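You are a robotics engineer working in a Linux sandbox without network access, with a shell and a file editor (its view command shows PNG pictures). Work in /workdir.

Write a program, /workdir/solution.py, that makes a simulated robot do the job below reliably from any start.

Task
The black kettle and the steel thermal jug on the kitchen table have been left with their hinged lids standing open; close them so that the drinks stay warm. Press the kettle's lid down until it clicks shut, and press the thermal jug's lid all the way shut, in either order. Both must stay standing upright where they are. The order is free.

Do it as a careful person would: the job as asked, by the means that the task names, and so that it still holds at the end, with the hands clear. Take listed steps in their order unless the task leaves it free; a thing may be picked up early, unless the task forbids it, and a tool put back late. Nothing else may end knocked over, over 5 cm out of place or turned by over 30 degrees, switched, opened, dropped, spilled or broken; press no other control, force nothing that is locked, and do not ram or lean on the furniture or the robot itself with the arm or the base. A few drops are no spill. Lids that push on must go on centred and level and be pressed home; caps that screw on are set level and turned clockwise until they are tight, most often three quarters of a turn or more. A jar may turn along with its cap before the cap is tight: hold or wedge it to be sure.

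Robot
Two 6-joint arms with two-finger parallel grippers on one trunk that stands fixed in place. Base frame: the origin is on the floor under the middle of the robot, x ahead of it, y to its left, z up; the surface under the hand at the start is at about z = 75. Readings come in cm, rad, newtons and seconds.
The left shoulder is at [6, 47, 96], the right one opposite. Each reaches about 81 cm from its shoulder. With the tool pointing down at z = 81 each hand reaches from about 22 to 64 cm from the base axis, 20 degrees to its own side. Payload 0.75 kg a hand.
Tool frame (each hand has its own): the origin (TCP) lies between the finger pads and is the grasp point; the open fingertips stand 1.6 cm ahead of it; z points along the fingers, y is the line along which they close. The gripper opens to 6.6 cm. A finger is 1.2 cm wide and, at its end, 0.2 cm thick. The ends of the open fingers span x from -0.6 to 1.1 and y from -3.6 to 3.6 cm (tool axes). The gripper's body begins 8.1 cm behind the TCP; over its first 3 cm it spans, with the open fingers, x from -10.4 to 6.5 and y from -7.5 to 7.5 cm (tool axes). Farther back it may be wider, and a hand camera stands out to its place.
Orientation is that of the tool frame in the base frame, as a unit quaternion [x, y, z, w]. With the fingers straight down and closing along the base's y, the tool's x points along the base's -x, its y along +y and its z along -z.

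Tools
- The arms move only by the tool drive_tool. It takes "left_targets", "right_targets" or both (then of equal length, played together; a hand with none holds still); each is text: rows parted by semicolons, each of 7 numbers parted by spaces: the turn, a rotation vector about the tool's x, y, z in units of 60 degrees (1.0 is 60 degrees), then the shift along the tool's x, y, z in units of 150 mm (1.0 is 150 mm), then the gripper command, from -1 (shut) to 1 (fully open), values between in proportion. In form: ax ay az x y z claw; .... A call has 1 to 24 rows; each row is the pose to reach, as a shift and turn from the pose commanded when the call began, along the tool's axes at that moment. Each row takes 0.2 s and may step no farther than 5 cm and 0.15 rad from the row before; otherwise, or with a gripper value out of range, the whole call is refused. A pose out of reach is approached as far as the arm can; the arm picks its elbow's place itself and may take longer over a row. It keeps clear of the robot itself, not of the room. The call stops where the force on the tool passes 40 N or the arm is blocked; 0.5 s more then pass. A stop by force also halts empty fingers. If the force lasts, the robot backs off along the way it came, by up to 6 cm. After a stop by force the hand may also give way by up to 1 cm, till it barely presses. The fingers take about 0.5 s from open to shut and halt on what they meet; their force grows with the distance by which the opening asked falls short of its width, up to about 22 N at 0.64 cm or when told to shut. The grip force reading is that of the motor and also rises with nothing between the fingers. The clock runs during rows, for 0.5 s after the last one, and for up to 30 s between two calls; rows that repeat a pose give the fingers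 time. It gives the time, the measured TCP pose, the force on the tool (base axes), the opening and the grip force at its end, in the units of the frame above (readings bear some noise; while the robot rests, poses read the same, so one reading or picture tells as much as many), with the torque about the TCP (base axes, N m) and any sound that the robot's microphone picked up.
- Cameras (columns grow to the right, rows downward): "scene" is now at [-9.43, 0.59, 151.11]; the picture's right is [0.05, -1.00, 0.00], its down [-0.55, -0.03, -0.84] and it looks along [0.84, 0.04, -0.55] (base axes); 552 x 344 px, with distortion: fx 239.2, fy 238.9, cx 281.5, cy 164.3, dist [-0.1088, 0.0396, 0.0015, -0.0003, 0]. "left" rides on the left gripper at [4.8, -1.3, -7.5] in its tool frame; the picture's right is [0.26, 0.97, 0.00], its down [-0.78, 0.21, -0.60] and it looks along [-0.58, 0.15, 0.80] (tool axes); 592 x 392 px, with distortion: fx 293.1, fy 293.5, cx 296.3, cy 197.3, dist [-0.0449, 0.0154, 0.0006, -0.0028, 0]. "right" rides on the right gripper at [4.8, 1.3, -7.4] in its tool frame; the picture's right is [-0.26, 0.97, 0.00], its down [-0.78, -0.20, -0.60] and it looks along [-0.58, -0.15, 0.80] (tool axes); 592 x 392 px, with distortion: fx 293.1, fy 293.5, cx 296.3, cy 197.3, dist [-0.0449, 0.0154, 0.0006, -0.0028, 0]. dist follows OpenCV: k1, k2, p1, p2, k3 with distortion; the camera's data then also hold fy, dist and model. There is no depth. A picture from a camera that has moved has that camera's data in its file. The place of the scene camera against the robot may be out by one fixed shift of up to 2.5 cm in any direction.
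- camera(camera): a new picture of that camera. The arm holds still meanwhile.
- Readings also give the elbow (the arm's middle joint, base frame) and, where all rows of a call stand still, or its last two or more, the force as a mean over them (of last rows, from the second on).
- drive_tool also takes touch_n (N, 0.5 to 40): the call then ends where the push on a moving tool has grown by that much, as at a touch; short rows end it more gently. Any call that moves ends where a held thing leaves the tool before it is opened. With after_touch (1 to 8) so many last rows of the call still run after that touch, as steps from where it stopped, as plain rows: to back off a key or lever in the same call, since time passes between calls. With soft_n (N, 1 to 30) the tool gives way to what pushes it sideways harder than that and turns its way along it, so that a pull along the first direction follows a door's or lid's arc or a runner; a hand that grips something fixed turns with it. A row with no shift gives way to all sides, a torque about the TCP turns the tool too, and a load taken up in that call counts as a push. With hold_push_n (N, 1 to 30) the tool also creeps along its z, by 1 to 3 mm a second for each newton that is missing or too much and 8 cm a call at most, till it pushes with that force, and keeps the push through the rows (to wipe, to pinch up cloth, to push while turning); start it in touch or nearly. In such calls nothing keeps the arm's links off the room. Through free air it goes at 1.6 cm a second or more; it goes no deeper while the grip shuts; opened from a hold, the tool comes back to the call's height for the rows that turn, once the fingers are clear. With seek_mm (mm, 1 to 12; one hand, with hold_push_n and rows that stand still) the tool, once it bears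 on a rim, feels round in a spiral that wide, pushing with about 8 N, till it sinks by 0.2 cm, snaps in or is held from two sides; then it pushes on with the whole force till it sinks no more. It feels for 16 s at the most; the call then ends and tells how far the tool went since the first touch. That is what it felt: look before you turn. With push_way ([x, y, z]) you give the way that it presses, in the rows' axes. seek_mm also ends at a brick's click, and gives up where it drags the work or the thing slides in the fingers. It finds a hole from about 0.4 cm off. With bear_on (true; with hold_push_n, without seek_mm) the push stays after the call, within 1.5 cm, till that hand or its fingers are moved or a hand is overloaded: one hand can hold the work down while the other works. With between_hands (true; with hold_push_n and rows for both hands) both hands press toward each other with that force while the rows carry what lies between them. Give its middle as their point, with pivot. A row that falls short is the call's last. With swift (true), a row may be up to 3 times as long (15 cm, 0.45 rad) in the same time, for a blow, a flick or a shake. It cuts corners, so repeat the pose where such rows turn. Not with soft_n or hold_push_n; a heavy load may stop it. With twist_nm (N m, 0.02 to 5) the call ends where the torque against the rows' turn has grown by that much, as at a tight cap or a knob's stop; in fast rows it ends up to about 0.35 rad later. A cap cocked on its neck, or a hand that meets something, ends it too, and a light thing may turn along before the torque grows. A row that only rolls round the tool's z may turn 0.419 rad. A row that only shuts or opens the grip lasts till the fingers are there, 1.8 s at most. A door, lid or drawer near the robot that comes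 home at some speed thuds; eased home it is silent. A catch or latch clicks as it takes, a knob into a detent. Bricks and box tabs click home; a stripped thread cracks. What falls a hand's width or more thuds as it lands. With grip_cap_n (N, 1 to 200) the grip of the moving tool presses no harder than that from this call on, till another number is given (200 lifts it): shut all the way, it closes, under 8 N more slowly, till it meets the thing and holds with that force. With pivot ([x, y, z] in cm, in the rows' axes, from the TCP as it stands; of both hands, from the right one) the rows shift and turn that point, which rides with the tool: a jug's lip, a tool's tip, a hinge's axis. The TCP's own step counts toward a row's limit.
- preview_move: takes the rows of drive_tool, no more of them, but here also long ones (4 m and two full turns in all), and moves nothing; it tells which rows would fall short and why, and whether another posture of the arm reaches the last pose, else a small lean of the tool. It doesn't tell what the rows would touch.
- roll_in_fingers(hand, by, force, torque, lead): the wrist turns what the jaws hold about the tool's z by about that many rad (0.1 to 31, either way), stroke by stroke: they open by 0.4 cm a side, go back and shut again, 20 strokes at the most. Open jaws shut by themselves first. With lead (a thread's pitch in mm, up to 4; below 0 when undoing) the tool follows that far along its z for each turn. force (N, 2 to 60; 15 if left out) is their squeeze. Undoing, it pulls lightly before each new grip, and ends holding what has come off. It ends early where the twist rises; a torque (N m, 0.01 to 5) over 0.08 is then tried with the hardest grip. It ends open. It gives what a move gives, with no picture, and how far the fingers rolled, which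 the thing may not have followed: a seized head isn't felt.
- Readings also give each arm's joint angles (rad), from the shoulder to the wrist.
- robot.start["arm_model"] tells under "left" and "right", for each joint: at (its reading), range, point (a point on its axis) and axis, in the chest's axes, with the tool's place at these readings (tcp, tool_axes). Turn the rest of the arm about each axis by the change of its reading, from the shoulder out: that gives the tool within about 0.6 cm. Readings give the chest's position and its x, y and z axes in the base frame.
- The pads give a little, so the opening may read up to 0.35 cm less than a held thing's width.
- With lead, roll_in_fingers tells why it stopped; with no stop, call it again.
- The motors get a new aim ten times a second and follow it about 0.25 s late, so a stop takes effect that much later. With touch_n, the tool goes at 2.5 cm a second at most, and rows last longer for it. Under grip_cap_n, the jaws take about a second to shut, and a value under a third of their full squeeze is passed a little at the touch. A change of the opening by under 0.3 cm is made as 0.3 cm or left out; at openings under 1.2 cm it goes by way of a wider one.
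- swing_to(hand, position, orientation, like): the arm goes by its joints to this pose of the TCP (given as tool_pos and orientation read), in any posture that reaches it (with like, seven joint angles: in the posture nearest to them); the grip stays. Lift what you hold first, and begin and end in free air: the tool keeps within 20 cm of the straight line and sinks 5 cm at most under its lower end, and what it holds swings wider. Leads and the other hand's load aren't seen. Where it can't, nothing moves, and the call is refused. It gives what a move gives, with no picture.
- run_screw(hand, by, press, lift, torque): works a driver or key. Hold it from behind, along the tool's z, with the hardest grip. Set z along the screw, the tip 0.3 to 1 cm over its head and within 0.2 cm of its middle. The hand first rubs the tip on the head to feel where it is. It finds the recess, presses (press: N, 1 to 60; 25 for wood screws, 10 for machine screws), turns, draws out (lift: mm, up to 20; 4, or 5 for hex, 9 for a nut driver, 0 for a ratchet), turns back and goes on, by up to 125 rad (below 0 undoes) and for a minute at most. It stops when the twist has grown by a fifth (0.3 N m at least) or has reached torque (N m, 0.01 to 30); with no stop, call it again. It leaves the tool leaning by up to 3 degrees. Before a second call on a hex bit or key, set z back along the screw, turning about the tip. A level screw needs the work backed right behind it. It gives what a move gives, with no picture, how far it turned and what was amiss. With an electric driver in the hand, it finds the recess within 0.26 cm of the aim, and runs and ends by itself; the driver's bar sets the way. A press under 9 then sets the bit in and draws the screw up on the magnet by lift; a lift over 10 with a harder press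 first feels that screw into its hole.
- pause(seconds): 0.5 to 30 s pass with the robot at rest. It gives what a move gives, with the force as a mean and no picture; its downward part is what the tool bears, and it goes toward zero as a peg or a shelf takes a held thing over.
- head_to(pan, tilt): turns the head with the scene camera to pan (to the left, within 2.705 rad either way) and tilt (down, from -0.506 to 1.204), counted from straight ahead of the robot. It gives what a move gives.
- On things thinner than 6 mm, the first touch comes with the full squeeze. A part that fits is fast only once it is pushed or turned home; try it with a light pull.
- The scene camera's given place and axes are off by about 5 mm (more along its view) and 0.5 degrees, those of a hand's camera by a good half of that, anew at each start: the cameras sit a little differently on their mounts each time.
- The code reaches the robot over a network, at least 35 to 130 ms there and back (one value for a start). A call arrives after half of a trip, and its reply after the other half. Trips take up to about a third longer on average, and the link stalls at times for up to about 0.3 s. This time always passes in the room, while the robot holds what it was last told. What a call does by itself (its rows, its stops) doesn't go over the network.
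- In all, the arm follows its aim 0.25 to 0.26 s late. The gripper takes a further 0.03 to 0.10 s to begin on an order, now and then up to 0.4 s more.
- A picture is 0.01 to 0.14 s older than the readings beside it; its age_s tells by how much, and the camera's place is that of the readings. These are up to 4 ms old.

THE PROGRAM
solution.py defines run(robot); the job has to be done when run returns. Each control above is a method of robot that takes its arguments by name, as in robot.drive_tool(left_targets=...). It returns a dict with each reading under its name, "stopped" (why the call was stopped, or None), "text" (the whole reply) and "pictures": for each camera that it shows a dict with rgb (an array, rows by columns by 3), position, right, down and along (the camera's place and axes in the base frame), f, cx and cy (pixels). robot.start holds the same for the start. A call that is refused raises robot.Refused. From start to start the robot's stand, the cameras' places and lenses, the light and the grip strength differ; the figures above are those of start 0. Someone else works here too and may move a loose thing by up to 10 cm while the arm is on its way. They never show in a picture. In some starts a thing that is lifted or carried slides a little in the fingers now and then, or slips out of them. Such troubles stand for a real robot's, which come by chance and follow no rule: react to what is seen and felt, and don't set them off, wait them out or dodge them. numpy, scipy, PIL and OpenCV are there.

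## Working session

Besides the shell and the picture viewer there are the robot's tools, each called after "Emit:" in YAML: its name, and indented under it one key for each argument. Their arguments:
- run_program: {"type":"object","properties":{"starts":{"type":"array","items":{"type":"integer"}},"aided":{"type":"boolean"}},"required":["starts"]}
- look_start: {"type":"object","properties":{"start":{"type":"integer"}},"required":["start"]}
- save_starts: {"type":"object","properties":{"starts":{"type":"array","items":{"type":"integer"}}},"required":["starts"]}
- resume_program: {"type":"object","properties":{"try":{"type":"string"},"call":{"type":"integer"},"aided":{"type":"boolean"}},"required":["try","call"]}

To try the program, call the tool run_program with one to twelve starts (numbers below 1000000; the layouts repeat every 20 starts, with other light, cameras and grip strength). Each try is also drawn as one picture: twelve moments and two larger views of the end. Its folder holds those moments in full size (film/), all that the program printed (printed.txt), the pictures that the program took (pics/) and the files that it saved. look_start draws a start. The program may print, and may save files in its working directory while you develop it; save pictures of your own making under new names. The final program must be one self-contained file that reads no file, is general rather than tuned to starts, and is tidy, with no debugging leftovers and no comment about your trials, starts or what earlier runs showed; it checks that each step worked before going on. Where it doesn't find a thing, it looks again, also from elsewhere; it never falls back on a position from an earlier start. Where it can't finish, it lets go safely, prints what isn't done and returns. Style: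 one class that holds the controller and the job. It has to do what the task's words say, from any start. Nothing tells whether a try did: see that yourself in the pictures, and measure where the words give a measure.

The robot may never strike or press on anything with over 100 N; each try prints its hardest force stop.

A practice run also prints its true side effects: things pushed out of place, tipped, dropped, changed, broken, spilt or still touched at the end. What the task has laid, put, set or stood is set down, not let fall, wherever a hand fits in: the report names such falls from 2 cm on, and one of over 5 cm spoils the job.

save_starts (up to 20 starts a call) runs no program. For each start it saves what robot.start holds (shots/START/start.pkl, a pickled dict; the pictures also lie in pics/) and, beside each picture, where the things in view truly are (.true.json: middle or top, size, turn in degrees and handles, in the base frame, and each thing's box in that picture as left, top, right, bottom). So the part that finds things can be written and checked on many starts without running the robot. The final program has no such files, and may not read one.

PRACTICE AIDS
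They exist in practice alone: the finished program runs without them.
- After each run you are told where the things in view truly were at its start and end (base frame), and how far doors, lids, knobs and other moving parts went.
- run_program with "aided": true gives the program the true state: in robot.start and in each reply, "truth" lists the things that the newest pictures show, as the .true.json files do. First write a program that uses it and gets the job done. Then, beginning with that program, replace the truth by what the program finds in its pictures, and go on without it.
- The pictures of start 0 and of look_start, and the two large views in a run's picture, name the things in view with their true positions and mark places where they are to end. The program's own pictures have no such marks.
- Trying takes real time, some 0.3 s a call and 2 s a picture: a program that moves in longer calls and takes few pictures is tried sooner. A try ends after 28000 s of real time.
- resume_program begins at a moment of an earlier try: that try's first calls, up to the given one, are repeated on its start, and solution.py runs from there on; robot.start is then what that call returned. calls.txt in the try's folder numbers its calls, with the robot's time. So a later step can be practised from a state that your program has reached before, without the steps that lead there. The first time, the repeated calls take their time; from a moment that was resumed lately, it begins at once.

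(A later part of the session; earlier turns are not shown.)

Emit:
run_program:
  starts: [130,1231,4432,733,91034,535,20636,837,310038,939,5040,777741]

```text
start 130: the program ran to its end; ended at 132 s after 52 calls; force stops 1, the hardest at 40 N; side effects: none; picture: runs/012_start130/film.png
truly, at the start (base frame, cm): kettle lid middle [39.5, -8.5, 101.5], turned to 81.9 degrees (shut 0.0, open 82.0); jug lid middle [41.4, 12.3, 97.1], turned to 75.0 degrees (shut 0.0, open 75.0); thermal jug middle [41.1, 11.3, 84.0], turned 72.0 degrees; kettle middle [39.5, -11.7, 85.2], turned 90.0 degrees; kettle switch middle [39.5, -3.6, 77.3], turned to 0.0 degrees (shut 0.0, open 14.0)
truly, at the end (base frame, cm): kettle lid middle [39.5, -13.8, 95.3], turned to -0.0 degrees (shut 0.0, open 82.0); jug lid middle [40.6, 9.7, 93.0], turned to -0.0 degrees (shut 0.0, open 75.0); kettle middle [39.6, -11.7, 85.2], turned 90.0 degrees; thermal jug middle [41.1, 11.5, 84.0], turned 73.0 degrees
truly, parts that move: kettle lid turns from 0 (shut) to 82 (open) degrees: 81.9 at the start, -0 to 81.9 on the way, -0 at the end; jug lid turns from 0 (shut) to 75 (open) degrees: 75 at the start, -0 to 75 on the way, -0 at the end; kettle switch turns from 0 (shut) to 14 (open) degrees: 0 at the start, 0 to 0 on the way, 0 at the end
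The kettle's lid is shut.
The thermal jug's lid is shut.

start 1231: the program ran to its end; ended at 138 s after 53 calls; force stops 0; side effects: none; picture: runs/012_start1231/film.png
truly, at the start (base frame, cm): kettle lid middle [39.5, -8.5, 101.5], turned to 81.9 degrees (shut 0.0, open 82.0); jug lid middle [41.4, 12.3, 97.1], turned to 75.0 degrees (shut 0.0, open 75.0); thermal jug middle [41.1, 11.3, 84.0], turned 72.0 degrees; kettle middle [39.5, -11.7, 85.2], turned 90.0 degrees; kettle switch middle [39.5, -3.6, 77.3], turned to 0.0 degrees (shut 0.0, open 14.0)
truly, at the end (base frame, cm): kettle lid middle [39.5, -13.8, 95.3], turned to -0.0 degrees (shut 0.0, open 82.0); jug lid middle [40.5, 9.6, 92.9], turned to -0.0 degrees (shut 0.0, open 75.0); kettle middle [39.6, -11.6, 85.2], turned 90.0 degrees; thermal jug middle [41.0, 11.4, 84.0], turned 72.0 degrees
truly, parts that move: kettle lid turns from 0 (shut) to 82 (open) degrees: 81.9 at the start, -0 to 81.9 on the way, -0 at the end; jug lid turns from 0 (shut) to 75 (open) degrees: 75 at the start, -0 to 75 on the way, -0 at the end; kettle switch turns from 0 (shut) to 14 (open) degrees: 0 at the start, 0 to 0 on the way, 0 at the end
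The kettle's lid is shut.
The thermal jug's lid is shut.

start 4432: the program ran to its end; ended at 129 s after 49 calls; force stops 0; side effects: none; picture: runs/012_start4432/film.png
truly, at the start (base frame, cm): kettle lid middle [39.5, -8.5, 101.5], turned to 81.9 degrees (shut 0.0, open 82.0); jug lid middle [41.4, 12.3, 97.1], turned to 75.0 degrees (shut 0.0, open 75.0); thermal jug middle [41.1, 11.3, 84.0], turned 72.0 degrees; kettle middle [39.5, -11.7, 85.2], turned 90.0 degrees; kettle switch middle [39.5, -3.6, 77.3], turned to 0.0 degrees (shut 0.0, open 14.0)
truly, at the end (base frame, cm): kettle lid middle [39.5, -13.8, 95.3], turned to -0.0 degrees (shut 0.0, open 82.0); jug lid middle [40.5, 9.6, 92.9], turned to -0.0 degrees (shut 0.0, open 75.0); kettle middle [39.5, -11.6, 85.2], turned 90.0 degrees; thermal jug middle [41.1, 11.3, 84.0], turned 72.0 degrees
truly, parts that move: kettle lid turns from 0 (shut) to 82 (open) degrees: 81.9 at the start, -0 to 81.9 on the way, -0 at the end; jug lid turns from 0 (shut) to 75 (open) degrees: 75 at the start, -0 to 75 on the way, -0 at the end; kettle switch turns from 0 (shut) to 14 (open) degrees: 0 at the start, 0 to 0 on the way, 0 at the end
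The kettle's lid is shut.
The thermal jug's lid is shut.

start 733: the program ran to its end; ended at 133 s after 52 calls; force stops 0; side effects: none; picture: runs/012_start733/film.png
truly, at the start (base frame, cm): kettle lid middle [39.5, -8.5, 101.5], turned to 81.9 degrees (shut 0.0, open 82.0); jug lid middle [41.4, 12.3, 97.1], turned to 75.0 degrees (shut 0.0, open 75.0); thermal jug middle [41.1, 11.3, 84.0], turned 72.0 degrees; kettle middle [39.5, -11.7, 85.2], turned 90.0 degrees; kettle switch middle [39.5, -3.6, 77.3], turned to 0.0 degrees (shut 0.0, open 14.0)
truly, at the end (base frame, cm): kettle lid middle [39.5, -13.8, 95.3], turned to -0.0 degrees (shut 0.0, open 82.0); jug lid middle [40.5, 9.5, 92.9], turned to -0.0 degrees (shut 0.0, open 75.0); kettle middle [39.5, -11.6, 85.2], turned 90.0 degrees; thermal jug middle [41.0, 11.3, 84.0], turned 72.0 degrees
truly, parts that move: kettle lid turns from 0 (shut) to 82 (open) degrees: 81.9 at the start, -0 to 81.9 on the way, -0 at the end; jug lid turns from 0 (shut) to 75 (open) degrees: 75 at the start, -0 to 75 on the way, -0 at the end; kettle switch turns from 0 (shut) to 14 (open) degrees: 0 at the start, 0 to 0 on the way, 0 at the end
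The kettle's lid is shut.
The thermal jug's lid is shut.

start 91034: the program ran to its end; ended at 117 s after 46 calls; force stops 0; side effects: none; picture: runs/012_start91034/film.png
truly, at the start (base frame, cm): kettle lid middle [39.5, -8.5, 101.5], turned to 81.9 degrees (shut 0.0, open 82.0); jug lid middle [41.4, 12.3, 97.1], turned to 75.0 degrees (shut 0.0, open 75.0); thermal jug middle [41.1, 11.3, 84.0], turned 72.0 degrees; kettle middle [39.5, -11.7, 85.2], turned 90.0 degrees; kettle switch middle [39.5, -3.6, 77.3], turned to 0.0 degrees (shut 0.0, open 14.0)
truly, at the end (base frame, cm): kettle lid middle [39.6, -13.6, 95.3], turned to -0.0 degrees (shut 0.0, open 82.0); jug lid middle [40.5, 9.5, 92.9], turned to -0.0 degrees (shut 0.0, open 75.0); kettle middle [39.6, -11.4, 85.2], turned 91.0 degrees; thermal jug middle [41.0, 11.3, 84.0], turned 72.0 degrees
truly, parts that move: kettle lid turns from 0 (shut) to 82 (open) degrees: 81.9 at the start, -0 to 81.9 on the way, -0 at the end; jug lid turns from 0 (shut) to 75 (open) degrees: 75 at the start, -0 to 75 on the way, -0 at the end; kettle switch turns from 0 (shut) to 14 (open) degrees: 0 at the start, 0 to 0 on the way, 0 at the end
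The kettle's lid is shut.
The thermal jug's lid is shut.

start 535: the program ran to its end; ended at 125 s after 49 calls; force stops 0; side effects: none; picture: runs/012_start535/film.png
truly, at the start (base frame, cm): kettle lid middle [39.5, -8.5, 101.5], turned to 81.9 degrees (shut 0.0, open 82.0); jug lid middle [41.4, 12.3, 97.1], turned to 75.0 degrees (shut 0.0, open 75.0); thermal jug middle [41.1, 11.3, 84.0], turned 72.0 degrees; kettle middle [39.5, -11.7, 85.2], turned 90.0 degrees; kettle switch middle [39.5, -3.6, 77.3], turned to 0.0 degrees (shut 0.0, open 14.0)
truly, at the end (base frame, cm): kettle lid middle [39.6, -13.8, 95.3], turned to -0.0 degrees (shut 0.0, open 82.0); jug lid middle [40.5, 9.4, 92.9], turned to -0.0 degrees (shut 0.0, open 75.0); kettle middle [39.6, -11.6, 85.2], turned 90.0 degrees; thermal jug middle [41.0, 11.2, 84.0], turned 73.0 degrees
truly, parts that move: kettle lid turns from 0 (shut) to 82 (open) degrees: 81.9 at the start, -0 to 81.9 on the way, -0 at the end; jug lid turns from 0 (shut) to 75 (open) degrees: 75 at the start, -0 to 75 on the way, -0 at the end; kettle switch turns from 0 (shut) to 14 (open) degrees: 0 at the start, 0 to 0 on the way, 0 at the end
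The kettle's lid is shut.
The thermal jug's lid is shut.

start 20636: the program ran to its end; ended at 124 s after 49 calls; force stops 0; side effects: none; picture: runs/012_start20636/film.png
truly, at the start (base frame, cm): kettle lid middle [39.5, -8.5, 101.5], turned to 81.9 degrees (shut 0.0, open 82.0); jug lid middle [41.4, 12.3, 97.1], turned to 75.0 degrees (shut 0.0, open 75.0); kettle middle [39.5, -11.7, 85.2], turned 90.0 degrees; thermal jug middle [41.1, 11.3, 84.0], turned 72.0 degrees; kettle switch middle [39.5, -3.6, 77.3], turned to 0.0 degrees (shut 0.0, open 14.0); biscuit middle [52.9, -5.1, 77.8], turned 68.0 degrees
truly, at the end (base frame, cm): kettle lid middle [39.6, -13.8, 95.3], turned to -0.0 degrees (shut 0.0, open 82.0); jug lid middle [40.5, 9.5, 92.9], turned to -0.0 degrees (shut 0.0, open 75.0); kettle middle [39.6, -11.6, 85.2], turned 90.0 degrees; thermal jug middle [41.1, 11.3, 84.0], turned 72.0 degrees
truly, parts that move: kettle lid turns from 0 (shut) to 82 (open) degrees: 81.9 at the start, -0 to 81.9 on the way, -0 at the end; jug lid turns from 0 (shut) to 75 (open) degrees: 75 at the start, -0 to 75 on the way, -0 at the end; kettle switch turns from 0 (shut) to 14 (open) degrees: 0 at the start, 0 to 0 on the way, 0 at the end
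The kettle's lid is shut.
The thermal jug's lid is shut.

start 837: the program ran to its end; ended at 130 s after 51 calls; force stops 0; side effects: none; picture: runs/012_start837/film.png
truly, at the start (base frame, cm): kettle lid middle [39.5, -8.5, 101.5], turned to 81.9 degrees (shut 0.0, open 82.0); jug lid middle [41.4, 12.3, 97.1], turned to 75.0 degrees (shut 0.0, open 75.0); thermal jug middle [41.1, 11.3, 84.0], turned 72.0 degrees; kettle middle [39.5, -11.7, 85.2], turned 90.0 degrees; kettle switch middle [39.5, -3.6, 77.3], turned to 0.0 degrees (shut 0.0, open 14.0)
truly, at the end (base frame, cm): kettle lid middle [39.6, -13.8, 95.3], turned to -0.0 degrees (shut 0.0, open 82.0); jug lid middle [40.5, 9.5, 92.9], turned to -0.0 degrees (shut 0.0, open 75.0); kettle middle [39.6, -11.6, 85.2], turned 90.0 degrees; thermal jug middle [41.1, 11.3, 84.0], turned 72.0 degrees
truly, parts that move: kettle lid turns from 0 (shut) to 82 (open) degrees: 81.9 at the start, -0 to 81.9 on the way, -0 at the end; jug lid turns from 0 (shut) to 75 (open) degrees: 75 at the start, -0 to 75 on the way, -0 at the end; kettle switch turns from 0 (shut) to 14 (open) degrees: 0 at the start, 0 to 0 on the way, 0 at the end
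The kettle's lid is shut.
The thermal jug's lid is shut.

start 310038: the program ran to its end; ended at 120 s after 47 calls; force stops 0; side effects: none; picture: runs/012_start310038/film.png
truly, at the start (base frame, cm): kettle lid middle [39.5, -8.5, 101.5], turned to 81.9 degrees (shut 0.0, open 82.0); jug lid middle [41.4, 12.3, 97.1], turned to 75.0 degrees (shut 0.0, open 75.0); thermal jug middle [41.1, 11.3, 84.0], turned 72.0 degrees; kettle middle [39.5, -11.7, 85.2], turned 90.0 degrees; kettle switch middle [39.5, -3.6, 77.3], turned to 0.0 degrees (shut 0.0, open 14.0)
truly, at the end (base frame, cm): kettle lid middle [39.5, -13.8, 95.3], turned to -0.0 degrees (shut 0.0, open 82.0); jug lid middle [40.5, 9.5, 92.9], turned to -0.0 degrees (shut 0.0, open 75.0); kettle middle [39.6, -11.7, 85.2], turned 90.0 degrees; thermal jug middle [41.1, 11.3, 84.0], turned 72.0 degrees
truly, parts that move: kettle lid turns from 0 (shut) to 82 (open) degrees: 81.9 at the start, -0 to 81.9 on the way, -0 at the end; jug lid turns from 0 (shut) to 75 (open) degrees: 75 at the start, -0 to 75 on the way, -0 at the end; kettle switch turns from 0 (shut) to 14 (open) degrees: 0 at the start, 0 to 0 on the way, 0 at the end
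The kettle's lid is shut.
The thermal jug's lid is shut.

start 939: the program ran to its end; ended at 124 s after 47 calls; force stops 0; side effects: none; picture: runs/012_start939/film.png
truly, at the start (base frame, cm): kettle lid middle [39.5, -8.5, 101.5], turned to 81.9 degrees (shut 0.0, open 82.0); jug lid middle [41.4, 12.3, 97.1], turned to 75.0 degrees (shut 0.0, open 75.0); thermal jug middle [41.1, 11.3, 84.0], turned 72.0 degrees; kettle switch middle [39.5, -3.6, 77.3], turned to 0.0 degrees (shut 0.0, open 14.0); kettle middle [39.5, -11.7, 85.2], turned 90.0 degrees
truly, at the end (base frame, cm): kettle lid middle [39.5, -13.8, 95.3], turned to -0.0 degrees (shut 0.0, open 82.0); jug lid middle [40.5, 9.5, 92.9], turned to -0.0 degrees (shut 0.0, open 75.0); kettle middle [39.5, -11.7, 85.2], turned 90.0 degrees; thermal jug middle [41.1, 11.3, 84.0], turned 73.0 degrees
truly, parts that move: kettle lid turns from 0 (shut) to 82 (open) degrees: 81.9 at the start, -0 to 81.9 on the way, -0 at the end; jug lid turns from 0 (shut) to 75 (open) degrees: 75 at the start, -0 to 75 on the way, -0 at the end; kettle switch turns from 0 (shut) to 14 (open) degrees: 0 at the start, 0 to 0 on the way, 0 at the end
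The kettle's lid is shut.
The thermal jug's lid is shut.

start 5040: the program ran to its end; ended at 141 s after 55 calls; force stops 0; side effects: none; picture: runs/012_start5040/film.png
truly, at the start (base frame, cm): kettle lid middle [39.5, -3.5, 101.5], turned to 81.9 degrees (shut 0.0, open 82.0); jug lid middle [41.4, 17.3, 97.1], turned to 75.0 degrees (shut 0.0, open 75.0); kettle middle [39.5, -6.7, 85.2], turned 90.0 degrees; thermal jug middle [41.1, 16.3, 84.0], turned 72.0 degrees; kettle switch middle [39.5, 1.4, 77.3], turned to 0.0 degrees (shut 0.0, open 14.0); biscuit middle [52.9, -0.1, 77.8], turned 68.0 degrees
truly, at the end (base frame, cm): kettle lid middle [39.5, -8.8, 95.3], turned to -0.0 degrees (shut 0.0, open 82.0); jug lid middle [40.5, 14.5, 92.9], turned to -0.0 degrees (shut 0.0, open 75.0); thermal jug middle [41.1, 16.3, 84.0], turned 72.0 degrees; kettle middle [39.6, -6.7, 85.2], turned 90.0 degrees
truly, parts that move: kettle lid turns from 0 (shut) to 82 (open) degrees: 81.9 at the start, -0 to 81.9 on the way, -0 at the end; jug lid turns from 0 (shut) to 75 (open) degrees: 75 at the start, -0 to 75 on the way, -0 at the end; kettle switch turns from 0 (shut) to 14 (open) degrees: 0 at the start, 0 to 0 on the way, 0 at the end
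The kettle's lid is shut.
The thermal jug's lid is shut.

start 777741: the program ran to its end; ended at 122 s after 49 calls; force stops 0; side effects: none; picture: runs/012_start777741/film.png
truly, at the start (base frame, cm): kettle lid middle [39.5, -13.5, 101.5], turned to 81.9 degrees (shut 0.0, open 82.0); jug lid middle [41.4, 7.3, 97.1], turned to 75.0 degrees (shut 0.0, open 75.0); thermal jug middle [41.1, 6.3, 84.0], turned 72.0 degrees; kettle middle [39.5, -16.7, 85.2], turned 90.0 degrees; kettle switch middle [39.5, -8.6, 77.3], turned to 0.0 degrees (shut 0.0, open 14.0); biscuit middle [52.9, -10.0, 77.8], turned 68.0 degrees
truly, at the end (base frame, cm): kettle lid middle [39.5, -18.8, 95.3], turned to -0.0 degrees (shut 0.0, open 82.0); jug lid middle [40.5, 4.6, 92.9], turned to -0.0 degrees (shut 0.0, open 75.0); kettle middle [39.6, -16.6, 85.2], turned 90.0 degrees
truly, parts that move: kettle lid turns from 0 (shut) to 82 (open) degrees: 81.9 at the start, -0 to 81.9 on the way, -0 at the end; jug lid turns from 0 (shut) to 75 (open) degrees: 75 at the start, -0 to 75 on the way, -0 at the end; kettle switch turns from 0 (shut) to 14 (open) degrees: 0 at the start, 0 to 0 on the way, 0 at the end
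The kettle's lid is shut.
The thermal jug's lid is shut.
```

View /workdir/runs/012_start130/film.png

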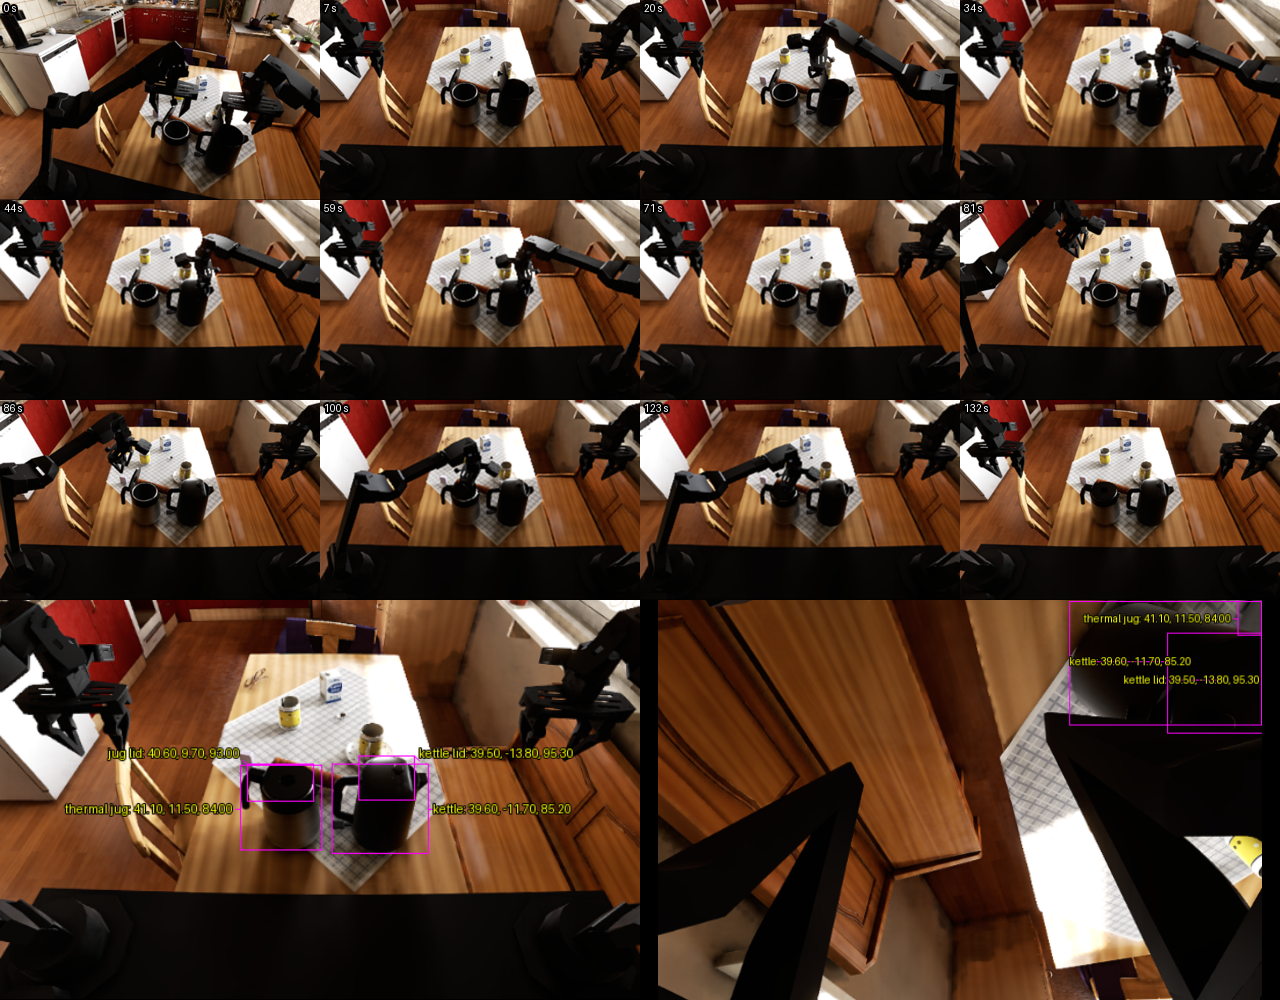

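```bash
cd /workdir && grep -i -n -E "stop|thud|click" runs/012_start130/calls.txt | head -5; tail -12 runs/012_start130/calls.txt | cut -c1-60 | tr '\n' ';'
```

```text
41 104.9 s drive_tool;42 107.5 s drive_tool;43 110.0 s drive_tool;44 112.6 s drive_tool;45 115.2 s drive_tool;46 117.8 s drive_tool;47 120.3 s drive_tool;48 122.8 s drive_tool;49 125.8 s drive_tool;50 128.6 s drive_tool;51 128.7 s camera;52 132.3 s drive_tool;
```

Emit:
run_program:
  starts: [160,2261,3363,44464,566,6667,70769,880,9983,123404]

```text
start 160: the program ran to its end; ended at 135 s after 53 calls; force stops 0; side effects: none; picture: runs/013_start160/film.png
truly, at the start (base frame, cm): kettle lid middle [39.5, -3.5, 101.5], turned to 81.9 degrees (shut 0.0, open 82.0); jug lid middle [41.4, 17.3, 97.1], turned to 75.0 degrees (shut 0.0, open 75.0); thermal jug middle [41.1, 16.3, 84.0], turned 72.0 degrees; kettle middle [39.5, -6.7, 85.2], turned 90.0 degrees; kettle switch middle [39.5, 1.4, 77.3], turned to 0.0 degrees (shut 0.0, open 14.0)
truly, at the end (base frame, cm): kettle lid middle [39.6, -8.8, 95.3], turned to -0.0 degrees (shut 0.0, open 82.0); jug lid middle [40.5, 14.6, 92.9], turned to -0.0 degrees (shut 0.0, open 75.0); thermal jug middle [41.1, 16.3, 84.0], turned 72.0 degrees; kettle middle [39.6, -6.6, 85.2], turned 90.0 degrees
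truly, parts that move: kettle lid turns from 0 (shut) to 82 (open) degrees: 81.9 at the start, -0 to 81.9 on the way, -0 at the end; jug lid turns from 0 (shut) to 75 (open) degrees: 75 at the start, -0 to 75 on the way, -0 at the end; kettle switch turns from 0 (shut) to 14 (open) degrees: 0 at the start, 0 to 0 on the way, 0 at the end
The kettle's lid is shut.
The thermal jug's lid is shut.

start 2261: the program ran to its end; ended at 128 s after 50 calls; force stops 0; side effects: none; picture: runs/013_start2261/film.png
truly, at the start (base frame, cm): kettle lid middle [39.5, -13.5, 101.5], turned to 81.9 degrees (shut 0.0, open 82.0); jug lid middle [41.4, 7.3, 97.1], turned to 75.0 degrees (shut 0.0, open 75.0); thermal jug middle [41.1, 6.3, 84.0], turned 72.0 degrees; kettle middle [39.5, -16.7, 85.2], turned 90.0 degrees; kettle switch middle [39.5, -8.6, 77.3], turned to 0.0 degrees (shut 0.0, open 14.0); biscuit middle [53.6, -8.5, 77.8], turned 68.0 degrees; biscuit middle [54.2, -6.9, 77.8], turned 68.0 degrees
truly, at the end (base frame, cm): kettle lid middle [39.5, -18.8, 95.3], turned to -0.0 degrees (shut 0.0, open 82.0); jug lid middle [40.5, 4.5, 92.9], turned to -0.0 degrees (shut 0.0, open 75.0); kettle middle [39.6, -16.7, 85.2], turned 90.0 degrees
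truly, parts that move: kettle lid turns from 0 (shut) to 82 (open) degrees: 81.9 at the start, -0 to 81.9 on the way, -0 at the end; jug lid turns from 0 (shut) to 75 (open) degrees: 75 at the start, -0 to 75 on the way, -0 at the end; kettle switch turns from 0 (shut) to 14 (open) degrees: 0 at the start, 0 to 0 on the way, 0 at the end
The kettle's lid is shut.
The thermal jug's lid is shut.

start 3363: the program ran to its end; ended at 138 s after 54 calls; force stops 0; side effects: none; picture: runs/013_start3363/film.png
truly, at the start (base frame, cm): kettle lid middle [39.5, -3.5, 101.5], turned to 81.9 degrees (shut 0.0, open 82.0); jug lid middle [41.4, 17.3, 97.1], turned to 75.0 degrees (shut 0.0, open 75.0); thermal jug middle [41.1, 16.3, 84.0], turned 72.0 degrees; kettle middle [39.5, -6.7, 85.2], turned 90.0 degrees; kettle switch middle [39.5, 1.4, 77.3], turned to 0.0 degrees (shut 0.0, open 14.0)
truly, at the end (base frame, cm): kettle lid middle [39.6, -8.8, 95.3], turned to -0.0 degrees (shut 0.0, open 82.0); jug lid middle [40.5, 14.6, 92.9], turned to -0.0 degrees (shut 0.0, open 75.0); thermal jug middle [41.1, 16.3, 84.0], turned 72.0 degrees; kettle middle [39.6, -6.6, 85.2], turned 90.0 degrees
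truly, parts that move: kettle lid turns from 0 (shut) to 82 (open) degrees: 81.9 at the start, -0 to 81.9 on the way, -0 at the end; jug lid turns from 0 (shut) to 75 (open) degrees: 75 at the start, -0 to 75 on the way, -0 at the end; kettle switch turns from 0 (shut) to 14 (open) degrees: 0 at the start, 0 to 0 on the way, 0 at the end
The kettle's lid is shut.
The thermal jug's lid is shut.

start 44464: the program ran to its end; ended at 124 s after 49 calls; force stops 0; side effects: none; picture: runs/013_start44464/film.png
truly, at the start (base frame, cm): kettle lid middle [39.5, -13.5, 101.5], turned to 81.9 degrees (shut 0.0, open 82.0); jug lid middle [41.4, 7.3, 97.1], turned to 75.0 degrees (shut 0.0, open 75.0); thermal jug middle [41.1, 6.3, 84.0], turned 72.0 degrees; kettle middle [39.5, -16.7, 85.2], turned 90.0 degrees; kettle switch middle [39.5, -8.6, 77.3], turned to 0.0 degrees (shut 0.0, open 14.0)
truly, at the end (base frame, cm): kettle lid middle [39.6, -18.8, 95.3], turned to -0.0 degrees (shut 0.0, open 82.0); jug lid middle [40.6, 4.5, 92.9], turned to -0.0 degrees (shut 0.0, open 75.0); kettle middle [39.6, -16.6, 85.2], turned 90.0 degrees
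truly, parts that move: kettle lid turns from 0 (shut) to 82 (open) degrees: 81.9 at the start, -0 to 81.9 on the way, -0 at the end; jug lid turns from 0 (shut) to 75 (open) degrees: 75 at the start, -0 to 75 on the way, -0 at the end; kettle switch turns from 0 (shut) to 14 (open) degrees: 0 at the start, 0 to 0 on the way, 0 at the end
The kettle's lid is shut.
The thermal jug's lid is shut.

start 566: the program ran to its end; ended at 126 s after 49 calls; force stops 0; side effects: none; picture: runs/013_start566/film.png
truly, at the start (base frame, cm): kettle lid middle [39.5, -3.5, 101.5], turned to 81.9 degrees (shut 0.0, open 82.0); jug lid middle [41.4, 17.3, 97.1], turned to 75.0 degrees (shut 0.0, open 75.0); kettle middle [39.5, -6.7, 85.2], turned 90.0 degrees; thermal jug middle [41.1, 16.3, 84.0], turned 72.0 degrees; kettle switch middle [39.5, 1.4, 77.3], turned to 0.0 degrees (shut 0.0, open 14.0)
truly, at the end (base frame, cm): kettle lid middle [39.5, -8.8, 95.3], turned to -0.0 degrees (shut 0.0, open 82.0); jug lid middle [40.5, 14.6, 92.9], turned to -0.0 degrees (shut 0.0, open 75.0); thermal jug middle [41.0, 16.3, 84.0], turned 72.0 degrees; kettle middle [39.6, -6.7, 85.2], turned 90.0 degrees
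truly, parts that move: kettle lid turns from 0 (shut) to 82 (open) degrees: 81.9 at the start, -0 to 81.9 on the way, -0 at the end; jug lid turns from 0 (shut) to 75 (open) degrees: 75 at the start, -0 to 75 on the way, -0 at the end; kettle switch turns from 0 (shut) to 14 (open) degrees: 0 at the start, 0 to 0 on the way, 0 at the end
The kettle's lid is shut.
The thermal jug's lid is shut.

start 6667: the program ran to its end; ended at 117 s after 47 calls; force stops 1, the hardest at 40 N; side effects: none; picture: runs/013_start6667/film.png
truly, at the start (base frame, cm): kettle lid middle [39.5, -13.5, 101.5], turned to 81.9 degrees (shut 0.0, open 82.0); jug lid middle [41.4, 7.3, 97.1], turned to 75.0 degrees (shut 0.0, open 75.0); kettle middle [39.5, -16.7, 85.2], turned 90.0 degrees; thermal jug middle [41.1, 6.3, 84.0], turned 72.0 degrees; kettle switch middle [39.5, -8.6, 77.3], turned to 0.0 degrees (shut 0.0, open 14.0); biscuit middle [52.9, -10.1, 77.8], turned 68.0 degrees; biscuit middle [53.6, -8.5, 77.8], turned 68.0 degrees
truly, at the end (base frame, cm): kettle lid middle [39.6, -18.8, 95.3], turned to -0.0 degrees (shut 0.0, open 82.0); jug lid middle [40.5, 4.5, 92.9], turned to -0.0 degrees (shut 0.0, open 75.0); kettle middle [39.6, -16.7, 85.2], turned 90.0 degrees
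truly, parts that move: kettle lid turns from 0 (shut) to 82 (open) degrees: 81.9 at the start, -0 to 81.9 on the way, -0 at the end; jug lid turns from 0 (shut) to 75 (open) degrees: 75 at the start, -0 to 75 on the way, -0 at the end; kettle switch turns from 0 (shut) to 14 (open) degrees: 0 at the start, 0 to 0 on the way, 0 at the end
The kettle's lid is shut.
The thermal jug's lid is shut.

start 70769: the program ran to its end; ended at 127 s after 48 calls; force stops 0; side effects: none; picture: runs/013_start70769/film.png
truly, at the start (base frame, cm): kettle lid middle [39.5, -13.5, 101.5], turned to 81.9 degrees (shut 0.0, open 82.0); jug lid middle [41.4, 7.3, 97.1], turned to 75.0 degrees (shut 0.0, open 75.0); thermal jug middle [41.1, 6.3, 84.0], turned 72.0 degrees; kettle middle [39.5, -16.7, 85.2], turned 90.0 degrees; kettle switch middle [39.5, -8.6, 77.3], turned to 0.0 degrees (shut 0.0, open 14.0); biscuit middle [53.6, -8.4, 77.8], turned 68.0 degrees; biscuit middle [54.2, -6.8, 77.8], turned 68.0 degrees
truly, at the end (base frame, cm): kettle lid middle [39.6, -18.8, 95.3], turned to -0.0 degrees (shut 0.0, open 82.0); jug lid middle [40.5, 4.6, 92.9], turned to -0.0 degrees (shut 0.0, open 75.0); kettle middle [39.6, -16.6, 85.2], turned 90.0 degrees
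truly, parts that move: kettle lid turns from 0 (shut) to 82 (open) degrees: 81.9 at the start, -0 to 81.9 on the way, -0 at the end; jug lid turns from 0 (shut) to 75 (open) degrees: 75 at the start, -0 to 75 on the way, -0 at the end; kettle switch turns from 0 (shut) to 14 (open) degrees: 0 at the start, 0 to 0 on the way, 0 at the end
The kettle's lid is shut.
The thermal jug's lid is shut.

start 880: the program ran to its end; ended at 127 s after 51 calls; force stops 0; side effects: none; picture: runs/013_start880/film.png
truly, at the start (base frame, cm): kettle lid middle [39.5, -3.5, 101.5], turned to 81.9 degrees (shut 0.0, open 82.0); jug lid middle [41.4, 17.3, 97.1], turned to 75.0 degrees (shut 0.0, open 75.0); thermal jug middle [41.1, 16.3, 84.0], turned 72.0 degrees; kettle middle [39.5, -6.7, 85.2], turned 90.0 degrees; kettle switch middle [39.5, 1.4, 77.3], turned to 0.0 degrees (shut 0.0, open 14.0)
truly, at the end (base frame, cm): kettle lid middle [39.6, -8.8, 95.3], turned to -0.0 degrees (shut 0.0, open 82.0); jug lid middle [40.4, 14.6, 92.9], turned to -0.0 degrees (shut 0.0, open 75.0); thermal jug middle [41.0, 16.3, 84.0], turned 72.0 degrees; kettle middle [39.7, -6.6, 85.2], turned 90.0 degrees
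truly, parts that move: kettle lid turns from 0 (shut) to 82 (open) degrees: 81.9 at the start, -0 to 81.9 on the way, -0 at the end; jug lid turns from 0 (shut) to 75 (open) degrees: 75 at the start, -0 to 75 on the way, -0 at the end; kettle switch turns from 0 (shut) to 14 (open) degrees: 0 at the start, 0 to 0 on the way, 0 at the end
The kettle's lid is shut.
The thermal jug's lid is shut.

start 9983: the program ran to its end; ended at 132 s after 51 calls; force stops 1, the hardest at 40 N; side effects: none; picture: runs/013_start9983/film.png
truly, at the start (base frame, cm): kettle lid middle [39.5, -3.5, 101.5], turned to 81.9 degrees (shut 0.0, open 82.0); jug lid middle [41.4, 17.3, 97.1], turned to 75.0 degrees (shut 0.0, open 75.0); kettle middle [39.5, -6.7, 85.2], turned 90.0 degrees; thermal jug middle [41.1, 16.3, 84.0], turned 72.0 degrees; kettle switch middle [39.5, 1.4, 77.3], turned to 0.0 degrees (shut 0.0, open 14.0)
truly, at the end (base frame, cm): kettle lid middle [39.5, -8.8, 95.3], turned to -0.0 degrees (shut 0.0, open 82.0); jug lid middle [40.6, 14.5, 92.9], turned to -0.0 degrees (shut 0.0, open 75.0); thermal jug middle [41.1, 16.3, 84.0], turned 73.0 degrees; kettle middle [39.6, -6.7, 85.2], turned 90.0 degrees
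truly, parts that move: kettle lid turns from 0 (shut) to 82 (open) degrees: 81.9 at the start, -0 to 81.9 on the way, -0 at the end; jug lid turns from 0 (shut) to 75 (open) degrees: 75 at the start, -0 to 75 on the way, -0 at the end; kettle switch turns from 0 (shut) to 14 (open) degrees: 0 at the start, 0 to 0 on the way, 0 at the end
The kettle's lid is shut.
The thermal jug's lid is shut.

start 123404: the program ran to its end; ended at 116 s after 45 calls; force stops 0; side effects: none; picture: runs/013_start123404/film.png
truly, at the start (base frame, cm): kettle lid middle [39.5, -13.5, 101.5], turned to 81.9 degrees (shut 0.0, open 82.0); jug lid middle [41.4, 7.3, 97.1], turned to 75.0 degrees (shut 0.0, open 75.0); thermal jug middle [41.1, 6.3, 84.0], turned 72.0 degrees; kettle switch middle [39.5, -8.6, 77.3], turned to 0.0 degrees (shut 0.0, open 14.0); kettle middle [39.5, -16.7, 85.2], turned 90.0 degrees
truly, at the end (base frame, cm): kettle lid middle [39.5, -18.8, 95.3], turned to -0.0 degrees (shut 0.0, open 82.0); jug lid middle [40.5, 4.5, 92.9], turned to -0.0 degrees (shut 0.0, open 75.0); kettle middle [39.6, -16.7, 85.2], turned 90.0 degrees
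truly, parts that move: kettle lid turns from 0 (shut) to 82 (open) degrees: 81.9 at the start, -0 to 81.9 on the way, -0 at the end; jug lid turns from 0 (shut) to 75 (open) degrees: 75 at the start, -0 to 75 on the way, -0 at the end; kettle switch turns from 0 (shut) to 14 (open) degrees: 0 at the start, 0 to 0 on the way, 0 at the end
The kettle's lid is shut.
The thermal jug's lid is shut.
```

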